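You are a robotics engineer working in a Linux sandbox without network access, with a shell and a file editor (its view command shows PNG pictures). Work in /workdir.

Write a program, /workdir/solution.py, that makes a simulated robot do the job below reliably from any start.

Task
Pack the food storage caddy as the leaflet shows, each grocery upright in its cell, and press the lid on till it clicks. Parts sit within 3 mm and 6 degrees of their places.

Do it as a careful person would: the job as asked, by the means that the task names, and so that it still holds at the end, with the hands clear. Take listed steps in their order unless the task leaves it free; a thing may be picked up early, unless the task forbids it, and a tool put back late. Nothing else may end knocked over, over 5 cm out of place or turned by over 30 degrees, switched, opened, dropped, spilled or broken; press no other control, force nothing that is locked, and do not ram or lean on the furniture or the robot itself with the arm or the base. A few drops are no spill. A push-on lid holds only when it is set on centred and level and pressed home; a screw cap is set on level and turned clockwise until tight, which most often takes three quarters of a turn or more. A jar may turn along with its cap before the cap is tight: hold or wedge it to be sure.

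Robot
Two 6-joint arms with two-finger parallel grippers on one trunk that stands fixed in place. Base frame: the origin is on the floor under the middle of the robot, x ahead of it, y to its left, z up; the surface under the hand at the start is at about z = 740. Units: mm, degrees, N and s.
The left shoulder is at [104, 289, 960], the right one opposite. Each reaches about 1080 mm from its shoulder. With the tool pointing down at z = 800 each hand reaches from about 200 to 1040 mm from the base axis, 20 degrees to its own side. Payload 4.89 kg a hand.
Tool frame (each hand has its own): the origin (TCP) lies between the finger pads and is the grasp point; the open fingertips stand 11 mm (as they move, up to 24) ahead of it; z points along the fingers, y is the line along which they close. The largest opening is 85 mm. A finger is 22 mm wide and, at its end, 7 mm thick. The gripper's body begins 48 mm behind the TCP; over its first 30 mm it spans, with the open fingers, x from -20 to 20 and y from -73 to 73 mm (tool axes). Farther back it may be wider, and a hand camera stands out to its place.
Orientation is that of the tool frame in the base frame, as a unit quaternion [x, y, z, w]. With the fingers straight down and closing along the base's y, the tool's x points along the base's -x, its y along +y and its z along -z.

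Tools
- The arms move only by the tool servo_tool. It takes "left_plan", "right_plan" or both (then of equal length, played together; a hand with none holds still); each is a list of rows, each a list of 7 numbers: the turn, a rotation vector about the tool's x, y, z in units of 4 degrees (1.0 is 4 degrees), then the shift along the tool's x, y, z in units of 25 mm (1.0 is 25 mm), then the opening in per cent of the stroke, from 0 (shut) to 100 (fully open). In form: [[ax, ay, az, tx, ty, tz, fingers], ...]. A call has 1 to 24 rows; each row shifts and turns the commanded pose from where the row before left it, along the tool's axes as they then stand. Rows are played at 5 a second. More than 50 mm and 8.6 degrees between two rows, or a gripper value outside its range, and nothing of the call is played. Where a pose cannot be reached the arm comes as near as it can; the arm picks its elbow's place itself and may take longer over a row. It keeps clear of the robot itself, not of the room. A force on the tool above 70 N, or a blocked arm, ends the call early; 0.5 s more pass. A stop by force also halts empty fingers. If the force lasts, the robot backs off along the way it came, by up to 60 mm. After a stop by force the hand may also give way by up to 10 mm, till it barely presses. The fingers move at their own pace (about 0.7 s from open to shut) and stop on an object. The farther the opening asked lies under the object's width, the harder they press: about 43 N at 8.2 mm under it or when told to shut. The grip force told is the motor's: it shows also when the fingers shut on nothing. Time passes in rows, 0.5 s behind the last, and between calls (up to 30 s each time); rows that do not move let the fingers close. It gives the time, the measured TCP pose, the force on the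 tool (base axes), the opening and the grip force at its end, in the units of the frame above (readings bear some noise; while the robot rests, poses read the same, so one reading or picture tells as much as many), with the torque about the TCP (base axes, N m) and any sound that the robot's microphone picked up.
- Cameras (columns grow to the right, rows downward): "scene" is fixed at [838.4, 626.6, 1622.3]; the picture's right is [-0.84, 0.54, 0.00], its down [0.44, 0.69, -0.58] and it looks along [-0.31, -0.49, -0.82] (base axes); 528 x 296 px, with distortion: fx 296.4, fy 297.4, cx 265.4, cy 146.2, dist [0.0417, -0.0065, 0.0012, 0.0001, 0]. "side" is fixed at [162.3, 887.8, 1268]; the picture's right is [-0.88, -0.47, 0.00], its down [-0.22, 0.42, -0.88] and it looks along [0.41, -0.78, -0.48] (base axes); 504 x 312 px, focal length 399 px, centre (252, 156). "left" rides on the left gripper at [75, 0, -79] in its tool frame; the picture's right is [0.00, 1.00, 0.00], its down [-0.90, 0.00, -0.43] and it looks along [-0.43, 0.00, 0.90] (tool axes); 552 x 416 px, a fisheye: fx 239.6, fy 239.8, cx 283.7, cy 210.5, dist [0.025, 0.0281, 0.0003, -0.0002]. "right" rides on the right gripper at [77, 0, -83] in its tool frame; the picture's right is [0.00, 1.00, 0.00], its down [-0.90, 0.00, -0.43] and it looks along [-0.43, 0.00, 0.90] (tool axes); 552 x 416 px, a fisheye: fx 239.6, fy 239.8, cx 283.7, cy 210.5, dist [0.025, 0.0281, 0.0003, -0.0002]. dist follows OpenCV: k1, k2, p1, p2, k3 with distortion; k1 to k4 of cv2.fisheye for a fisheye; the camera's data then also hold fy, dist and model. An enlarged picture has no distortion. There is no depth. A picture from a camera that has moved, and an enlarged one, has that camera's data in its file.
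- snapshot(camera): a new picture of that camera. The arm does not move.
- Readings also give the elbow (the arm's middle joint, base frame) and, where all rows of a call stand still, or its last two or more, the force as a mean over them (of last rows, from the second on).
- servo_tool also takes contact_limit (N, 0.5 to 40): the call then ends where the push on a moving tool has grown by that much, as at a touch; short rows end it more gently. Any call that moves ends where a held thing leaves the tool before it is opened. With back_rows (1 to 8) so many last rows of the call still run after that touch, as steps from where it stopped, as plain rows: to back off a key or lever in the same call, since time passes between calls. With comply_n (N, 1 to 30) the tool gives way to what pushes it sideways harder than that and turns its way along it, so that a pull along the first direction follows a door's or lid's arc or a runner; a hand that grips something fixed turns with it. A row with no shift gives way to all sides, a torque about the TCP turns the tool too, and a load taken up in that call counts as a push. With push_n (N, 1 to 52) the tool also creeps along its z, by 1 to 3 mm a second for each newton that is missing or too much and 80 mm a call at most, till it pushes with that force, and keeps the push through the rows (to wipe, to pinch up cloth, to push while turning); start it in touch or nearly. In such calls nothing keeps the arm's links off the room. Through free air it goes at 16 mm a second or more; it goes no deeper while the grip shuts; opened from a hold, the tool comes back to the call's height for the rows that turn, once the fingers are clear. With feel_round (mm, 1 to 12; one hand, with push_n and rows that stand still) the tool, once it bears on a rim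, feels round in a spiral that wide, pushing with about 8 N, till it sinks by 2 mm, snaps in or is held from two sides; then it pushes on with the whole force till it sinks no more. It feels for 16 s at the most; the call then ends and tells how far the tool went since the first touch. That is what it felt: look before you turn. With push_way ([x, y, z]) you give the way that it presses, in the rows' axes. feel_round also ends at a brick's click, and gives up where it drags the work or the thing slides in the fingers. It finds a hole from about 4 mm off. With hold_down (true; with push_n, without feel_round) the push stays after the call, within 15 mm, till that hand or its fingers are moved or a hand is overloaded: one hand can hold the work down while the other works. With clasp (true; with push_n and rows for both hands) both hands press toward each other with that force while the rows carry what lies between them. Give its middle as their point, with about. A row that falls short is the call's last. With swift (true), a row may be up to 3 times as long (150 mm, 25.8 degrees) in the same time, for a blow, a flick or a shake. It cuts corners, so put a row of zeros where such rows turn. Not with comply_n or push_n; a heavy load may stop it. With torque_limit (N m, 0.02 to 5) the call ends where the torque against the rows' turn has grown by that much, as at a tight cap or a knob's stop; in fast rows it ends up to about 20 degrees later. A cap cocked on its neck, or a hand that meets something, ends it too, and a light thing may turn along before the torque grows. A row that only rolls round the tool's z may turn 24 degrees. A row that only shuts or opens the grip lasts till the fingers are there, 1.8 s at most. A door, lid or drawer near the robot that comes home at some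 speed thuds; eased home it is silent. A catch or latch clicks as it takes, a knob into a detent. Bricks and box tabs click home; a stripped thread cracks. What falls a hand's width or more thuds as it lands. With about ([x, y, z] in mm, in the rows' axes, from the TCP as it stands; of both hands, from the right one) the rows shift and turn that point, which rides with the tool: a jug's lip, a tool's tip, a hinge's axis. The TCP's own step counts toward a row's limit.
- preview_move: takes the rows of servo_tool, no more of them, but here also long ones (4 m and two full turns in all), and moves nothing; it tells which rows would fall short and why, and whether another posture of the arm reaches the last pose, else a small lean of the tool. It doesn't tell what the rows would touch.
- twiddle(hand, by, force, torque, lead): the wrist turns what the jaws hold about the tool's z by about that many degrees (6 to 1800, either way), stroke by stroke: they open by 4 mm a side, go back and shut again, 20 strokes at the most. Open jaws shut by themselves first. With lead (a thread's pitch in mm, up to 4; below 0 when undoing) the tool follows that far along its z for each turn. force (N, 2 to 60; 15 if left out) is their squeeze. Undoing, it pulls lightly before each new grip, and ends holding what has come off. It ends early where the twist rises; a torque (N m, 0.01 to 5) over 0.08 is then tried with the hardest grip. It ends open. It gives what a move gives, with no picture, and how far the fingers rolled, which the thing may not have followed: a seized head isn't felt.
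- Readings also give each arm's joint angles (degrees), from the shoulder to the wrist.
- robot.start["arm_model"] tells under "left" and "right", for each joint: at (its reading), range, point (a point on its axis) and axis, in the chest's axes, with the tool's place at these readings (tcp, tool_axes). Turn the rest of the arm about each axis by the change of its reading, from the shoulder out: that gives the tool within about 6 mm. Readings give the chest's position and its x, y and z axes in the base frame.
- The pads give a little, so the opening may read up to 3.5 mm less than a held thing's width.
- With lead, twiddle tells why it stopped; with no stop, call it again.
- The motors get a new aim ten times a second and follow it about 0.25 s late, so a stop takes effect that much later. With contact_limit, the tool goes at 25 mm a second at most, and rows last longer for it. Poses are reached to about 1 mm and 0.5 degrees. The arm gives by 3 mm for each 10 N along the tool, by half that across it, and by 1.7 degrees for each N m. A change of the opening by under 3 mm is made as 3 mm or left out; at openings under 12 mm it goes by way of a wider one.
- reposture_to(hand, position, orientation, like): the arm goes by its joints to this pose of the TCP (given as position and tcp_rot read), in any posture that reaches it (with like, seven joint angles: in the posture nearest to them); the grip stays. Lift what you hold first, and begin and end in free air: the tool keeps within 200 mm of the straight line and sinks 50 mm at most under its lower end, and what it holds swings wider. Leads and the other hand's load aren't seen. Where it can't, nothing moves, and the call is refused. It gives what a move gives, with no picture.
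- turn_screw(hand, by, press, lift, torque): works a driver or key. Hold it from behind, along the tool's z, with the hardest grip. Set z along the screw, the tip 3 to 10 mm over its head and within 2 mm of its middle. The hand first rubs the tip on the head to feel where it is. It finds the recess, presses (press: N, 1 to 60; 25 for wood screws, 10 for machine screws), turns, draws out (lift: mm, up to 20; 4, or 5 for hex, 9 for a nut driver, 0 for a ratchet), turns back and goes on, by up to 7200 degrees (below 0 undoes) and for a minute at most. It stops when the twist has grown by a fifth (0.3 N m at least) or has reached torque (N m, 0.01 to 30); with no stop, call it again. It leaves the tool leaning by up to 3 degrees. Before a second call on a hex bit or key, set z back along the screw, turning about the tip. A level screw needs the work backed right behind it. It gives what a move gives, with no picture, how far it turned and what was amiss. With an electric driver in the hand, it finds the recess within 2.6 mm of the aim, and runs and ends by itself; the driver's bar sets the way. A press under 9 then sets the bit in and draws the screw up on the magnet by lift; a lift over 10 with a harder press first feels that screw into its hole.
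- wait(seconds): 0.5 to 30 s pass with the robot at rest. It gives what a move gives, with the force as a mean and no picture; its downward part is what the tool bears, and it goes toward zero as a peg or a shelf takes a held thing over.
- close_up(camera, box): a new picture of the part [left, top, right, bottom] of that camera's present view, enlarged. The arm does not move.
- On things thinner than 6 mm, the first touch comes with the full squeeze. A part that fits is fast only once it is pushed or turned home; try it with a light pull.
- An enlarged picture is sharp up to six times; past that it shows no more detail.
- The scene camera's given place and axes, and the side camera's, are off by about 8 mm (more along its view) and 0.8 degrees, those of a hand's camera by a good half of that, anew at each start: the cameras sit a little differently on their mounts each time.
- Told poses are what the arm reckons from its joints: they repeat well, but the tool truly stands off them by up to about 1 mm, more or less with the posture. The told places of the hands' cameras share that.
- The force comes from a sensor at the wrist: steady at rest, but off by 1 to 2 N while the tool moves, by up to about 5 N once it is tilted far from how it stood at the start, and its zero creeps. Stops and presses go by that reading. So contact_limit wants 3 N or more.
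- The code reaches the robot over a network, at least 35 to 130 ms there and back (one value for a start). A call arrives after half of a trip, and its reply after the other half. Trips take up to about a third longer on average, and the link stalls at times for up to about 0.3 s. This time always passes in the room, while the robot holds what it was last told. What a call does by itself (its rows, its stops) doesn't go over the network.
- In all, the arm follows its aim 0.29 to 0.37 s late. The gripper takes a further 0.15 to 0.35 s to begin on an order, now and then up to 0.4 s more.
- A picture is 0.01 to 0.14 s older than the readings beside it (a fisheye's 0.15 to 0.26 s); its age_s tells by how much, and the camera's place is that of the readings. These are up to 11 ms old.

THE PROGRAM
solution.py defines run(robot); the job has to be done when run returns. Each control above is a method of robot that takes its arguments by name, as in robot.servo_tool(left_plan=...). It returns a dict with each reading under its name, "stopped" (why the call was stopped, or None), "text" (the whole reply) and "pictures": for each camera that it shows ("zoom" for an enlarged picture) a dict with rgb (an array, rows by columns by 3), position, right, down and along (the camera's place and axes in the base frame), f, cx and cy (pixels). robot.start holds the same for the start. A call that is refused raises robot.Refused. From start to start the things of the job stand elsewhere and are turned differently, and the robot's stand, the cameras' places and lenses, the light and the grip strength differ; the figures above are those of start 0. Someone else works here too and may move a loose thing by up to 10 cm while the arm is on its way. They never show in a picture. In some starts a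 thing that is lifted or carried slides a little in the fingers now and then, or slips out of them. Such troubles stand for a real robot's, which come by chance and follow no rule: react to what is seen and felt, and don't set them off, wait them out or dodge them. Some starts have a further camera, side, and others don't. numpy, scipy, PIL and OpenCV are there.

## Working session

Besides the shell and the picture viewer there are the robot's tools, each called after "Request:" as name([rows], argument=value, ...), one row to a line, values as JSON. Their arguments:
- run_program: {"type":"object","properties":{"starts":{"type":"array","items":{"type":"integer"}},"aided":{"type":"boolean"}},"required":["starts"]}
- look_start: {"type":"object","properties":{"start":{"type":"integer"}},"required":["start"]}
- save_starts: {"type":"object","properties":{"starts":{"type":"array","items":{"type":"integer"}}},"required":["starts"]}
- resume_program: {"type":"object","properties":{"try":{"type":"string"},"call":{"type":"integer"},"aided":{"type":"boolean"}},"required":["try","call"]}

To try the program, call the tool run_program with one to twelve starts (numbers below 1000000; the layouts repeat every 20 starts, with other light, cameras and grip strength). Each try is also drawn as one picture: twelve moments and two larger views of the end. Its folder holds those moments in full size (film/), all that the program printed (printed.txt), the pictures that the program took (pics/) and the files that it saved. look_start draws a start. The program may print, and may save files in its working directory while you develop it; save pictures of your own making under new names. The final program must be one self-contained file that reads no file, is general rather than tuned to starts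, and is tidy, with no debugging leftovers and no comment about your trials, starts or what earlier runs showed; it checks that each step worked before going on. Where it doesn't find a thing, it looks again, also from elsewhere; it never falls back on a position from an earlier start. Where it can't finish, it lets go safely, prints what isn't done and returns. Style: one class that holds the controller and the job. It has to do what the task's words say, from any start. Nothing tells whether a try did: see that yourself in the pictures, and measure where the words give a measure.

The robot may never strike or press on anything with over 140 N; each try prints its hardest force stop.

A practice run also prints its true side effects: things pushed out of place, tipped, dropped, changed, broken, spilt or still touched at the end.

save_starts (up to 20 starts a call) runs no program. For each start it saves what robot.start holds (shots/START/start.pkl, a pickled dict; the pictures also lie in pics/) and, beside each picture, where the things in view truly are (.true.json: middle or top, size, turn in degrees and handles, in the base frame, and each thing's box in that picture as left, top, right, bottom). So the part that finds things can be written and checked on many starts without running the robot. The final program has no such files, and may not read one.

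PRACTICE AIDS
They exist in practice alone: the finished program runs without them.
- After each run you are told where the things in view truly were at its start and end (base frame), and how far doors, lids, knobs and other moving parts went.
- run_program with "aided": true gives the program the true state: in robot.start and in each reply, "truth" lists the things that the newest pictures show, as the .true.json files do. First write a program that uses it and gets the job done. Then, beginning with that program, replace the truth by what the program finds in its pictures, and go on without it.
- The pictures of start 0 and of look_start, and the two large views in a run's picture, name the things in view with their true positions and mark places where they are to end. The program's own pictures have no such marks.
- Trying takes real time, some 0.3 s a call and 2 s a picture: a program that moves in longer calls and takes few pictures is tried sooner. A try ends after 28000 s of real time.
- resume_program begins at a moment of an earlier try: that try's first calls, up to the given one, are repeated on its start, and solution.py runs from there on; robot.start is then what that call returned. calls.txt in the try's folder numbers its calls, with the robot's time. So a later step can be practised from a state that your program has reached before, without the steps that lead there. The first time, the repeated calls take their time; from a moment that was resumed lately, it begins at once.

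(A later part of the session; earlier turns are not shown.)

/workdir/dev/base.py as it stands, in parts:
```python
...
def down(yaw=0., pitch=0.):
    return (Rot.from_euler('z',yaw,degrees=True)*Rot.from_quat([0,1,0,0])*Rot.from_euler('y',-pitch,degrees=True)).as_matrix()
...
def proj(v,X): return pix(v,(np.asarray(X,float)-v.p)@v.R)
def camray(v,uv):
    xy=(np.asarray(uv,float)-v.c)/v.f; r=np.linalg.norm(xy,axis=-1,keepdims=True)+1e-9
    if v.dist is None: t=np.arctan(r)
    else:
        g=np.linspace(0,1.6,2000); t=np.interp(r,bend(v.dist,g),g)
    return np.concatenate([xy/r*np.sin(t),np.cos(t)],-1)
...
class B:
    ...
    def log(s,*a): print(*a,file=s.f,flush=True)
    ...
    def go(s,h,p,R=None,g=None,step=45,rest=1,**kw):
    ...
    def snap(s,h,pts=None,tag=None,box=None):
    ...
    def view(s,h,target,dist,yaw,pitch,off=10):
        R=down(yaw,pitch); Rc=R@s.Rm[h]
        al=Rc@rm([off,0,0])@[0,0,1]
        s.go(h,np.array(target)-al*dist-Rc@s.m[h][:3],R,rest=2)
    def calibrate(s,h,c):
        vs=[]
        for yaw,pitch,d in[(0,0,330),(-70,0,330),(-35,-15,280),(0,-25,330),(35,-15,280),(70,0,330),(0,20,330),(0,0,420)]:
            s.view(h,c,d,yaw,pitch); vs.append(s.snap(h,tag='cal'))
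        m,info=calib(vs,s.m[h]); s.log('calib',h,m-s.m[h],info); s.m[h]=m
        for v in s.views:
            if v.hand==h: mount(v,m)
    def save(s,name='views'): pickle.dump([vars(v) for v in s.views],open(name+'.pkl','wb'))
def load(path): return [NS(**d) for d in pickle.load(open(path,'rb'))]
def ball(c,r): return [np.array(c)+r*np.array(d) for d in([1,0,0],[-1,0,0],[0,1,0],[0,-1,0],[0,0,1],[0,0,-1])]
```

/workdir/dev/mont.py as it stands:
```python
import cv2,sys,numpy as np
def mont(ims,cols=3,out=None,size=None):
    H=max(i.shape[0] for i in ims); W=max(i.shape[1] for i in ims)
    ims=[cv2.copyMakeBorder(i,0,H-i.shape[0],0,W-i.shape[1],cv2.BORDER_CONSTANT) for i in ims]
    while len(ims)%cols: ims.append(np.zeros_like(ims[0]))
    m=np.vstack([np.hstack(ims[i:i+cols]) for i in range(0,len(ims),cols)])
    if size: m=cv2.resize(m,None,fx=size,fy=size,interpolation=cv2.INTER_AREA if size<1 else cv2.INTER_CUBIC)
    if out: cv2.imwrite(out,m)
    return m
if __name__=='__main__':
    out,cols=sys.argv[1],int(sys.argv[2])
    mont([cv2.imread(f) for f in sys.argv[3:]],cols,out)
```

View /workdir/v/a.png

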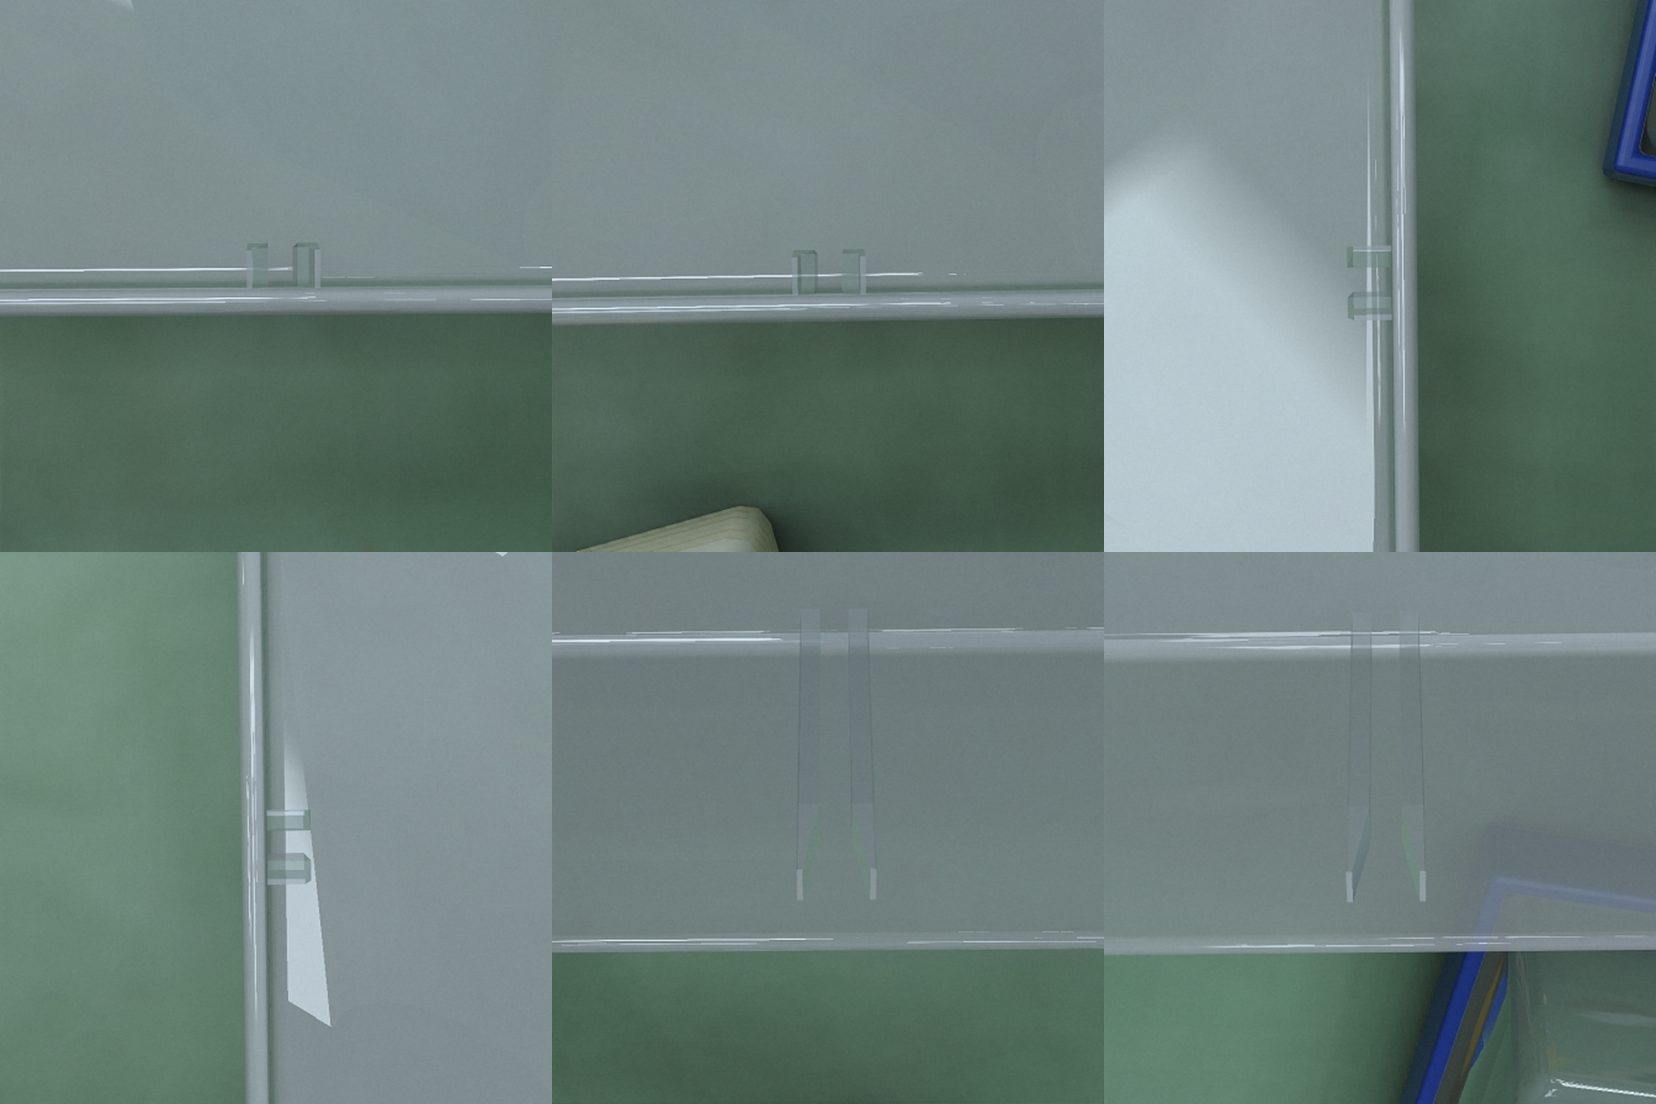

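View /workdir/v/b.png

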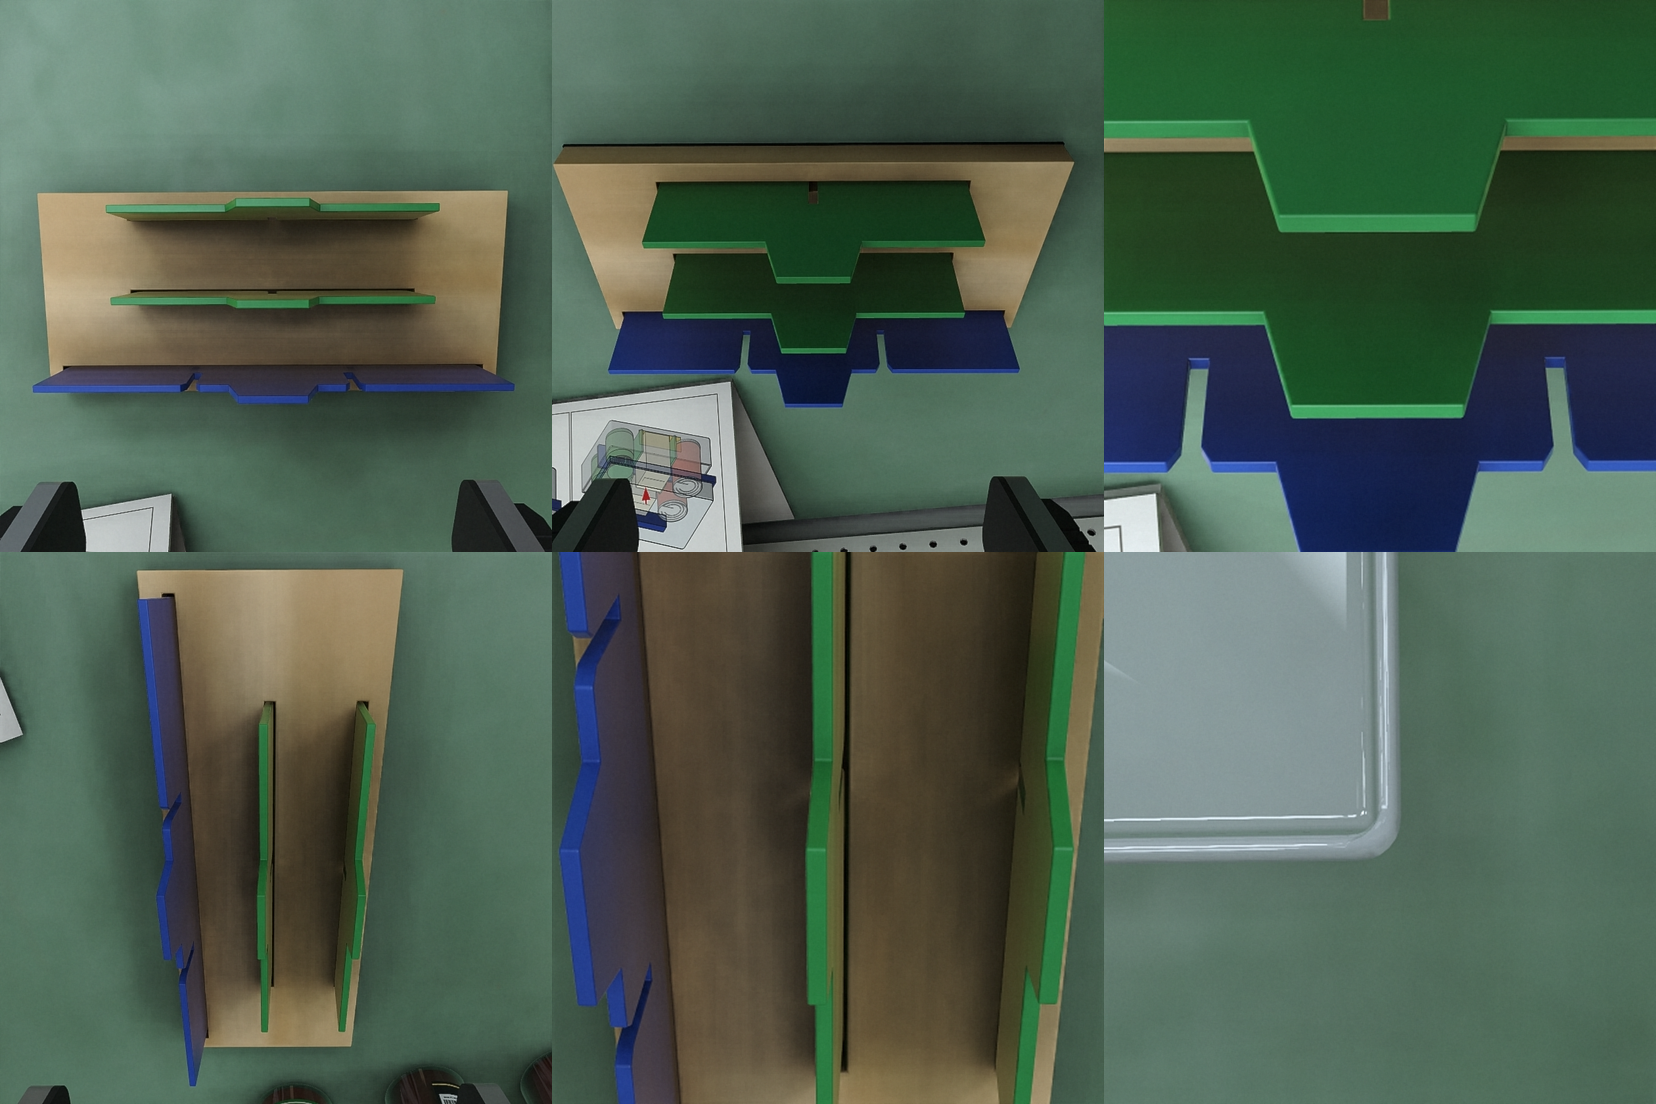

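View /workdir/v/c.png

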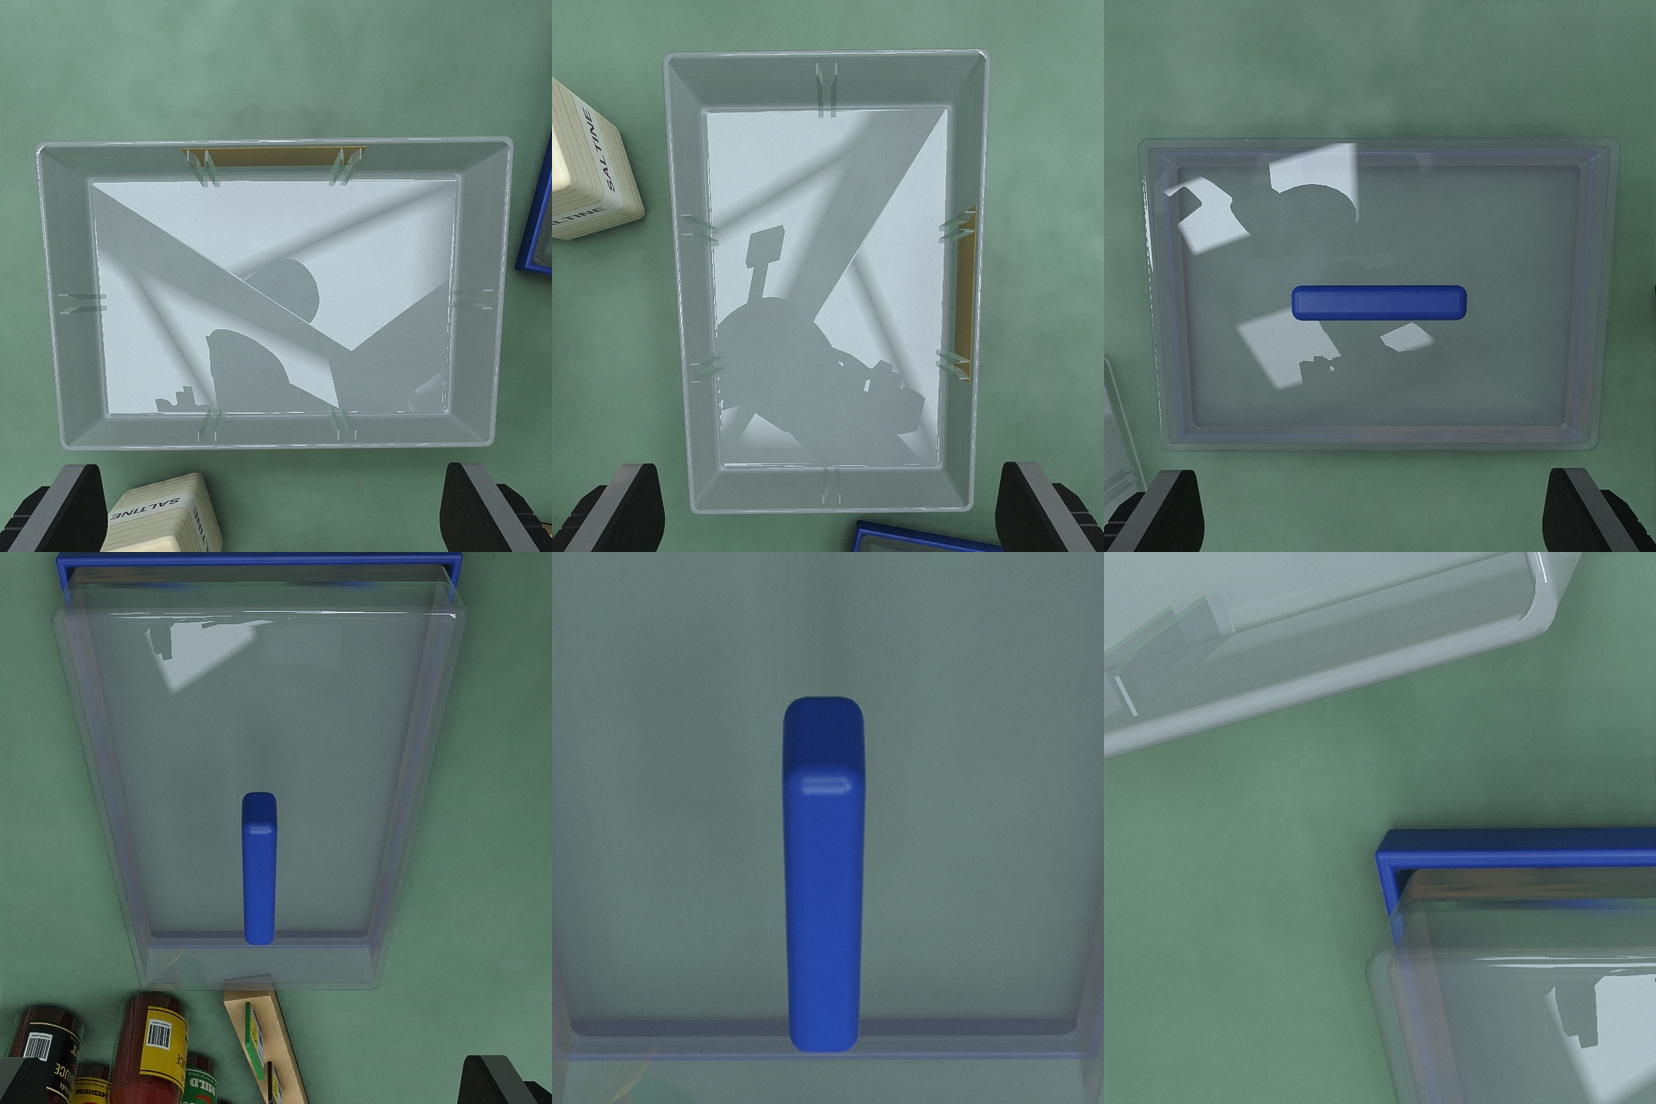

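View /workdir/v/d.png

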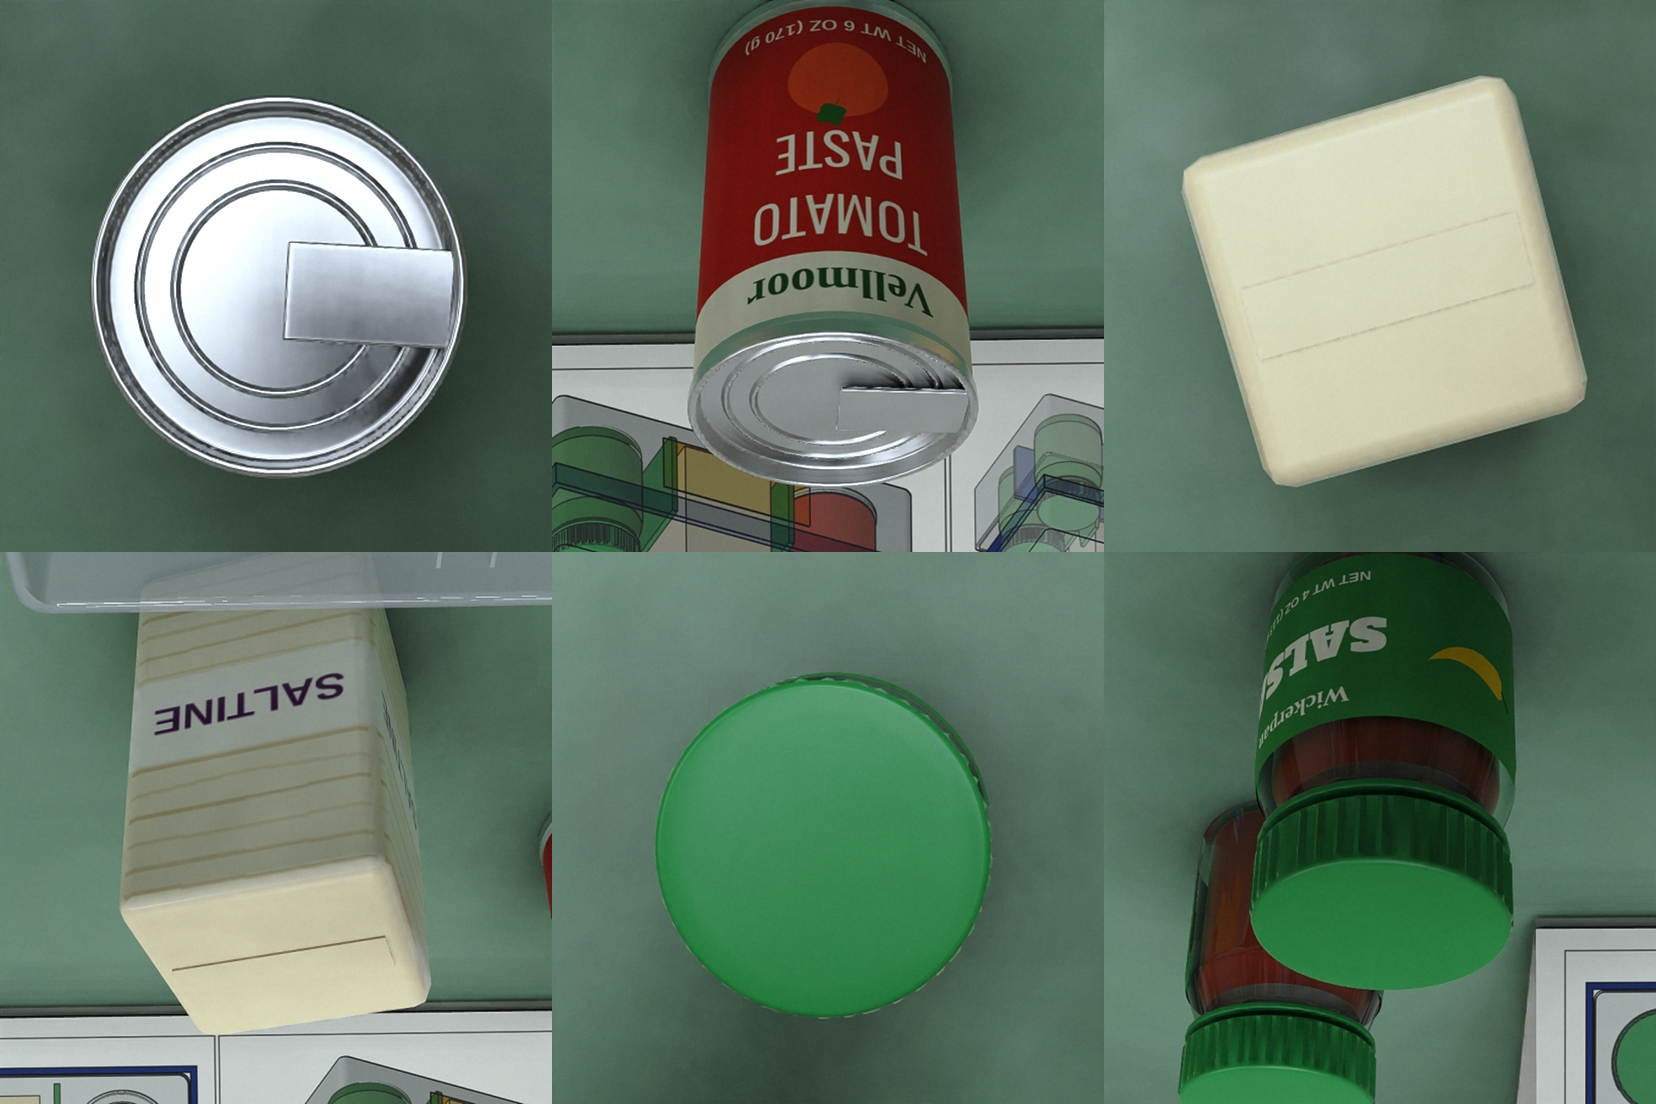

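```bash
cd /workdir; cat >> dev/mont.py <<'E'
def plane(v,proj,o,ex,ey,xr,yr,ppm,grid=10,gamma=1.0):
    o,ex,ey=[np.array(a,float) for a in(o,ex,ey)]
    X,Y=np.meshgrid(xr[0]+np.arange(int((xr[1]-xr[0])*ppm))/ppm,yr[1]-np.arange(int((yr[1]-yr[0])*ppm))/ppm)
    uv=proj(v,o+X[...,None]*ex+Y[...,None]*ey).astype(np.float32)
    im=cv2.remap(np.ascontiguousarray(v.rgb[...,::-1]),uv[...,0],uv[...,1],cv2.INTER_CUBIC)
    im=(255*(im/255.)**gamma).astype(np.uint8)
    if grid:
        for x in range(int(np.ceil(xr[0]/grid))*grid,int(xr[1]),grid):
            c=int(round((x-xr[0])*ppm)); im[::5,c]=(0,0,255); cv2.putText(im,str(x),(c+1,10),0,0.35,(0,255,255),1)
        for y in range(int(np.ceil(yr[0]/grid))*grid+grid*(yr[0]%grid==0),int(yr[1])+1,grid):
            c=min(int(round((yr[1]-y)*ppm)),im.shape[0]-1); im[c,::5]=(0,0,255); cv2.putText(im,str(y),(1,c-1),0,0.35,(0,255,255),1)
    return im
E
cat > dev/t2.py <<'E'
import sys; sys.path.insert(0,'dev')
from base import *
from mont import *
V=load('runs/004_start0/views.pkl')
T=lambda t:[v for v in V if v.tag==t]
P=T('part'); a=np.radians(-100); ex=np.array([np.cos(a),np.sin(a),0]); n=np.array([-np.sin(a),np.cos(a),0]); ez=np.array([0,0,1.])
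ims=[]
t=np.radians(3)
ims.append(plane(P[1],proj,np.array([672,378,780])-1.5*n,ex,ez*np.cos(t)-n*np.sin(t),(-105,105),(-30,42),7.5,gamma=.7))
ims.append(plane(P[1],proj,np.array([741,366,780])-1.5*n,ex,ez*np.cos(t)+n*np.sin(t),(-105,105),(-30,42),7.5,gamma=.7))
mont(ims,1,'v/a.png')
R=T('rib'); C=np.array([510,126,0.])
ims=[plane(R[0],proj,C+[0,0,799],[1,0,0],[0,1,0],(50,75),(20,45),20,5),plane(R[1],proj,C+[0,0,791],[1,0,0],[0,1,0],(50,75),(-45,-20),20,5),plane(R[2],proj,C+[0,0,799],[1,0,0],[0,1,0],(-12,13),(85,110),20,5),
plane(R[3],proj,C+[0,0,799],[1,0,0],[0,1,0],(-12,13),(-110,-85),20,5),plane(R[4],proj,C+[60.5,0,740],[0,1,0],[0,0,1],(8,58),(-5,65),7,5),plane(R[4],proj,C+[66,0,740],[0,1,0],[0,0,1],(8,58),(-5,65),7,5)]
mont(ims,3,'v/b.png')
def tri(obs):
    A=np.zeros((3,3));b=np.zeros(3)
    for v,uv in obs:
        d=camray(v,np.array(uv,float))@v.R.T; M=np.eye(3)-np.outer(d,d); A+=M;b+=M@v.p
    return np.linalg.solve(A,b)
L=T('lid'); a=np.radians(79); ex=np.array([np.cos(a),np.sin(a),0]); n=np.array([-np.sin(a),np.cos(a),0]); o=np.array([444,375,740.])
ims=[plane(L[0],proj,o+[0,0,72],ex,n,(-45,45),(-25,25),9,10),plane(L[2],proj,o-35*ex,n,ez,(-45,45),(40,90),9,10),plane(L[3],proj,o-106*ex,n,ez,(-100,-10),(-5,65),9,10),plane(L[3],proj,o+[0,0,11],n,ex,(-100,-10),(-130,-60),9,10)]
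mont(ims,2,'v/c.png')
E
python3 dev/t2.py
```

```text
(no output)
```

View /workdir/v/a.png

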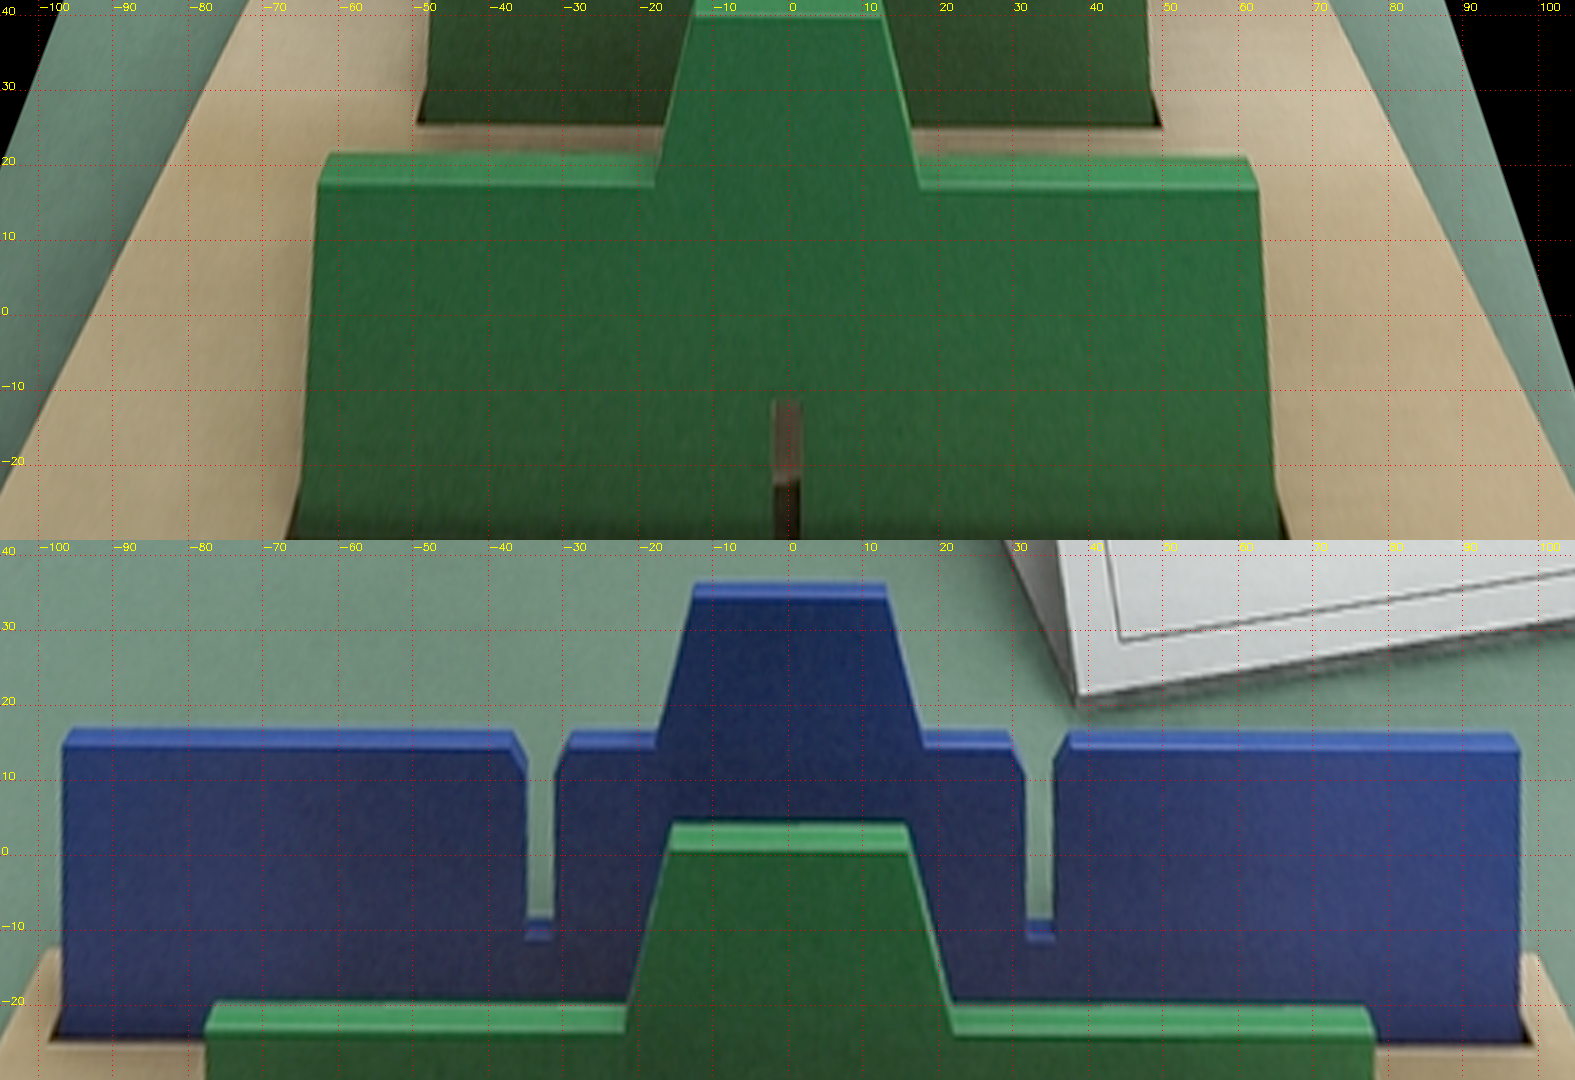

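View /workdir/v/b.png

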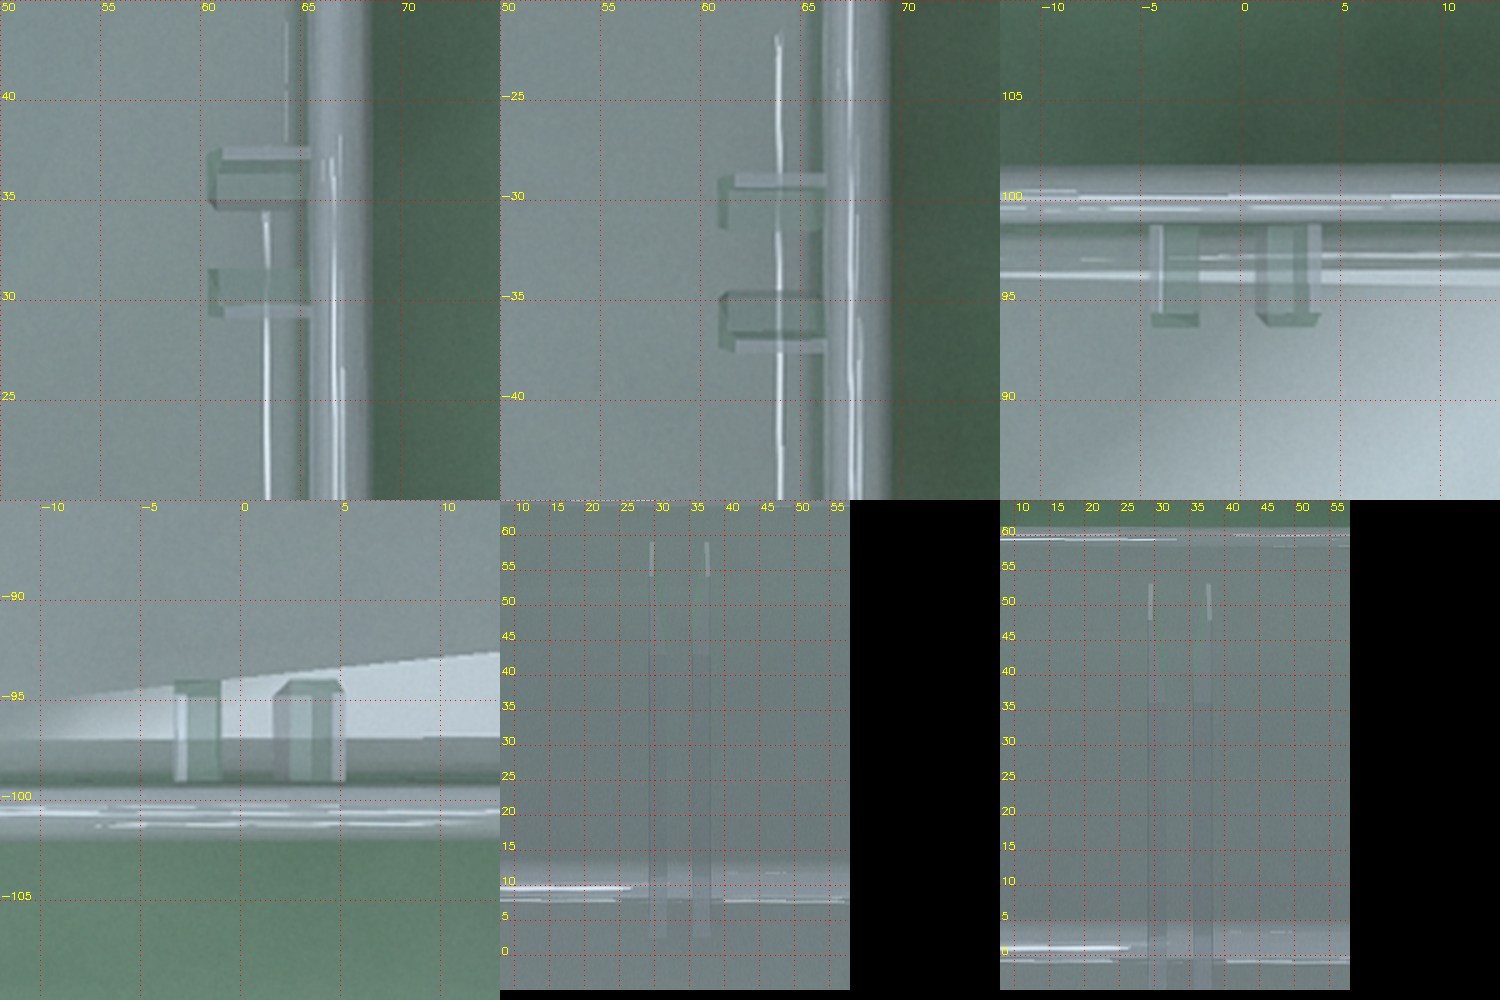

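View /workdir/v/c.png

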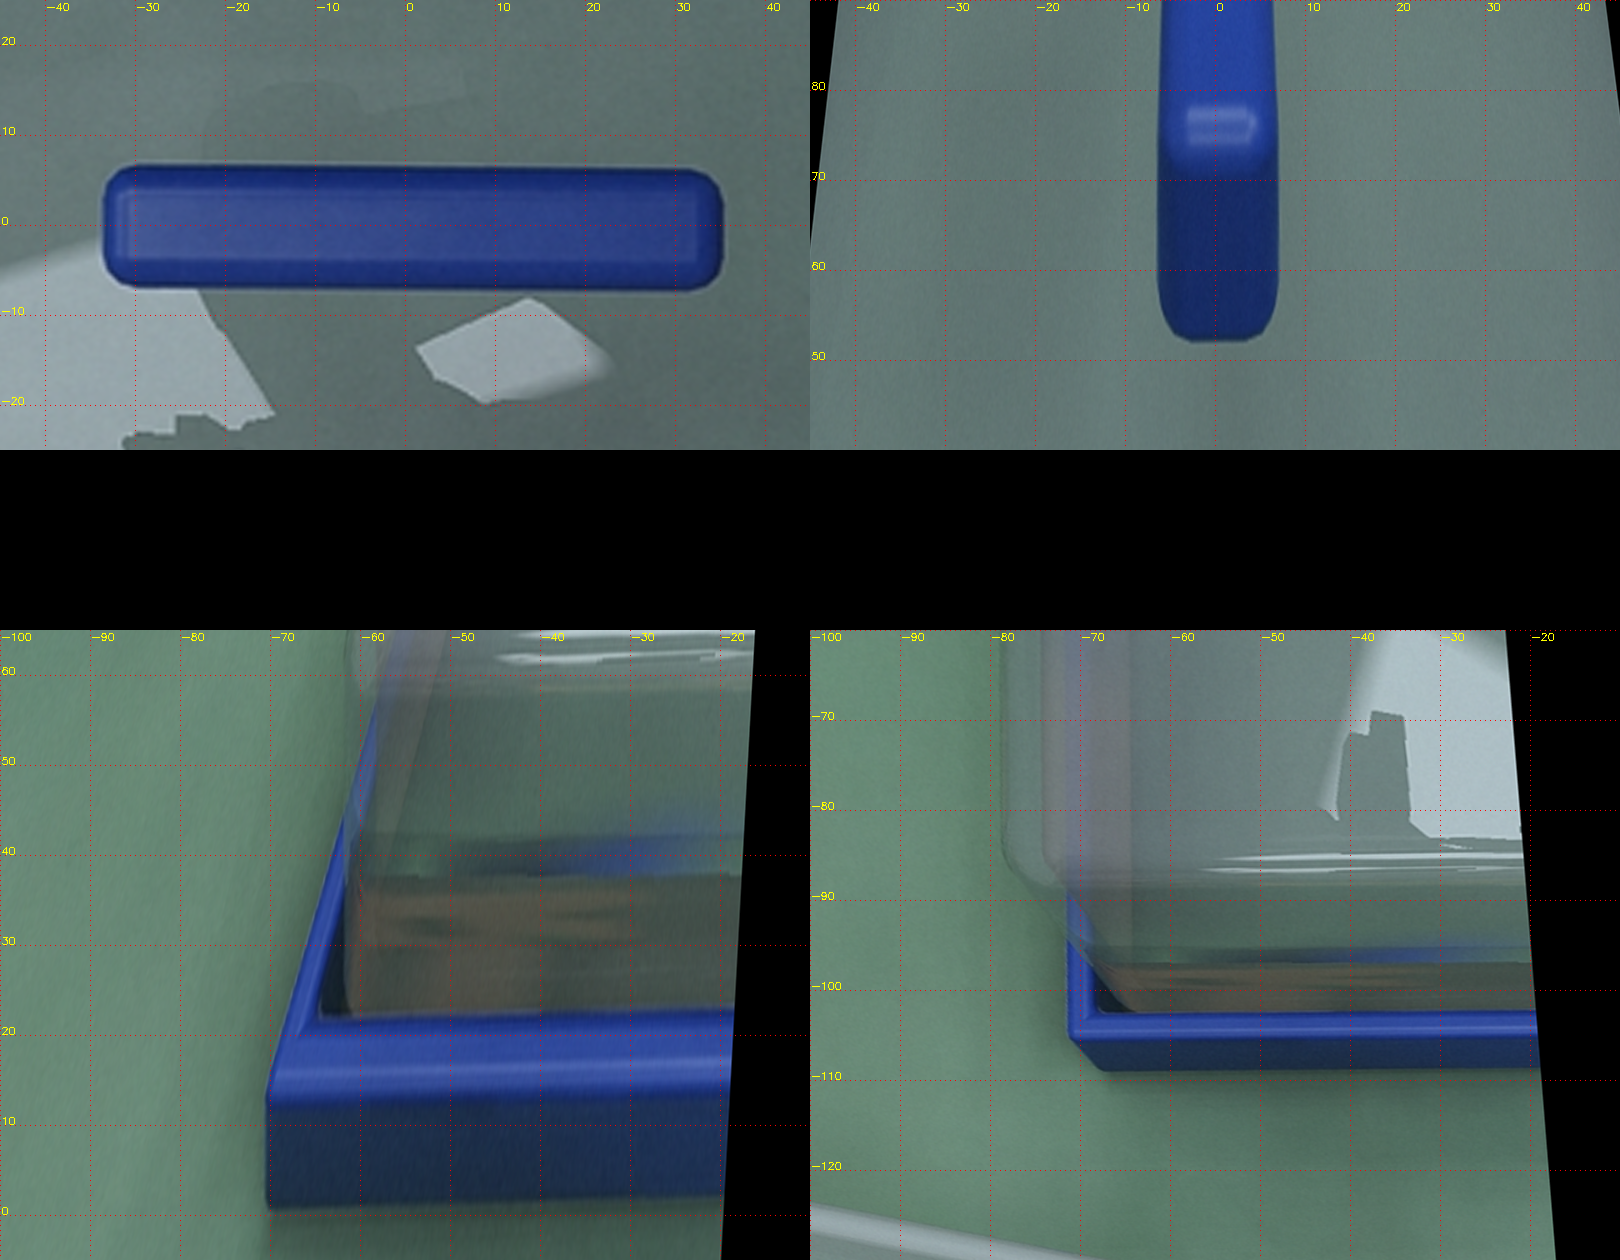

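```bash
cd /workdir; cat dev/base.py > solution.py; cat >> solution.py <<'E'
def run(robot):
    b=B(robot); h='right'
    b.go('left',[450,550,1100])
    for d in (250,330,400):
        r=robot.preview_move(right_plan=[[0,0,0,-d/25,0,5,100]]); b.log({k:v for k,v in r.items() if k not in('truth','pictures')})
    r=robot.preview_move(right_plan=[[0,0,45,0,0,0,100]]); b.log({k:v for k,v in r.items() if k not in('truth','pictures')})
    b.calibrate(h,[620,-120,740])
    b.go(h,[400,-250,1000],down())
    for g in (100,80,60,40,25,15,8,0,10,14,18):
        b.go(h,b.aim[h][0],None,g,rest=4)
        if g in(100,60,25,0): b.snap(h,box=[150,170,417,400],tag='fing')
    b.go(h,[400,-250,800],down(),0)
    b.go(h,[400,-250,750],down(),0,step=10,contact_limit=3)
    b.log(b.last['text'])
    b.go(h,b.aim[h][0]+[0,0,20],down(),60)
    b.go(h,[400,-250,740],down(),60,step=10,contact_limit=3)
    b.go(h,b.aim[h][0]+[0,0,20],down(),100)
    b.go(h,[400,-250,740],down(),100,step=10,contact_limit=3)
    b.go(h,[400,-250,950],down(),100)
    # side views
    for G,yaw in (([671,-156,790],45),([538,-113,790],21),([374,-102,790],80)):
        b.view(h,G,260,yaw,45); b.snap(h,ball(G,60),'side')
        b.go(h,b.aim[h][0]+[0,0,80])
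    b.save()
E
```

```text
(no output)
```

Request:
run_program(starts=[0])

```text
start 0: the program ran to its end; ended at 71 s after 53 calls; force stops 0; side effects: none; picture: runs/005_start0/film.png
truly, at the start (base frame, mm): storage caddy middle [510.0, 126.0, 770.0], turned -90.0 degrees; long partition middle [741.0, 366.0, 780.0], turned -100.0 degrees; short partition middle [707.0, 372.0, 780.0], turned -100.0 degrees; short partition middle [672.0, 378.0, 780.0], turned -100.0 degrees; tomato paste can middle [374.0, -102.0, 783.0], turned -31.0 degrees; tomato paste can middle [708.0, 162.0, 783.0], turned 86.0 degrees; saltine stack middle [538.0, -113.0, 783.0], turned 111.0 degrees; saltine stack middle [639.0, 64.0, 783.0], turned -75.0 degrees; salsa jar middle [671.0, -156.0, 780.0], turned -50.0 degrees; salsa jar middle [758.0, -187.0, 780.0], turned 96.0 degrees; caddy lid middle [444.0, 375.0, 777.0], turned 79.0 degrees; hot sauce bottle middle [637.0, 543.0, 799.0], turned -105.0 degrees; medium sauce bottle middle [555.0, 543.0, 799.0], turned -115.0 degrees; mild sauce bottle middle [719.0, 543.0, 799.0], turned -80.0 degrees; medium sauce bottle middle [637.0, 625.0, 799.0], turned -30.0 degrees; mild sauce bottle middle [555.0, 625.0, 799.0], turned -55.0 degrees
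truly, at the end (base frame, mm): storage caddy middle [510.0, 126.0, 770.0], turned -90.0 degrees; long partition middle [741.0, 366.0, 780.0], turned -100.0 degrees; short partition middle [707.0, 372.0, 780.0], turned -100.0 degrees; short partition middle [672.0, 378.0, 780.0], turned -100.0 degrees; tomato paste can middle [374.0, -102.0, 783.0], turned -31.0 degrees; tomato paste can middle [708.0, 162.0, 783.0], turned 86.0 degrees; saltine stack middle [538.0, -113.0, 783.0], turned 111.0 degrees; saltine stack middle [639.0, 64.0, 783.0], turned -75.0 degrees; salsa jar middle [671.0, -156.0, 780.0], turned -50.0 degrees; salsa jar middle [758.0, -187.0, 780.0], turned 96.0 degrees; caddy lid middle [444.0, 375.0, 777.0], turned 79.0 degrees; sardine tin middle [512.0, -335.0, 750.0], turned -2.0 degrees; medium sauce bottle middle [555.0, 543.0, 799.0], turned -115.0 degrees; price ticket middle [482.0, 547.0, 770.0], turned -90.0 degrees; mild sauce bottle middle [555.0, 625.0, 799.0], turned -55.0 degrees; yellow mailer left inner wall middle [364.0, -436.0, 741.0], turned to 0.0 degrees (shut 90.0, open 0.0)
truly, parts that move: yellow mailer left inner wall turns from 90 (shut) to 0 (open) degrees: 0 at the start, 0 to 0 on the way, 0 at the end; yellow mailer left wall top turns from 90 (shut) to 0 (open) degrees: 0 at the start, 0 to 0 on the way, 0 at the end; yellow mailer left outer wall turns from 90 (shut) to 0 (open) degrees: 0 at the start, 0 to 0 on the way, 0 at the end; yellow mailer left back ear turns from 90 (shut) to 0 (open) degrees: 0 at the start, 0 to 0 on the way, 0 at the end
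```

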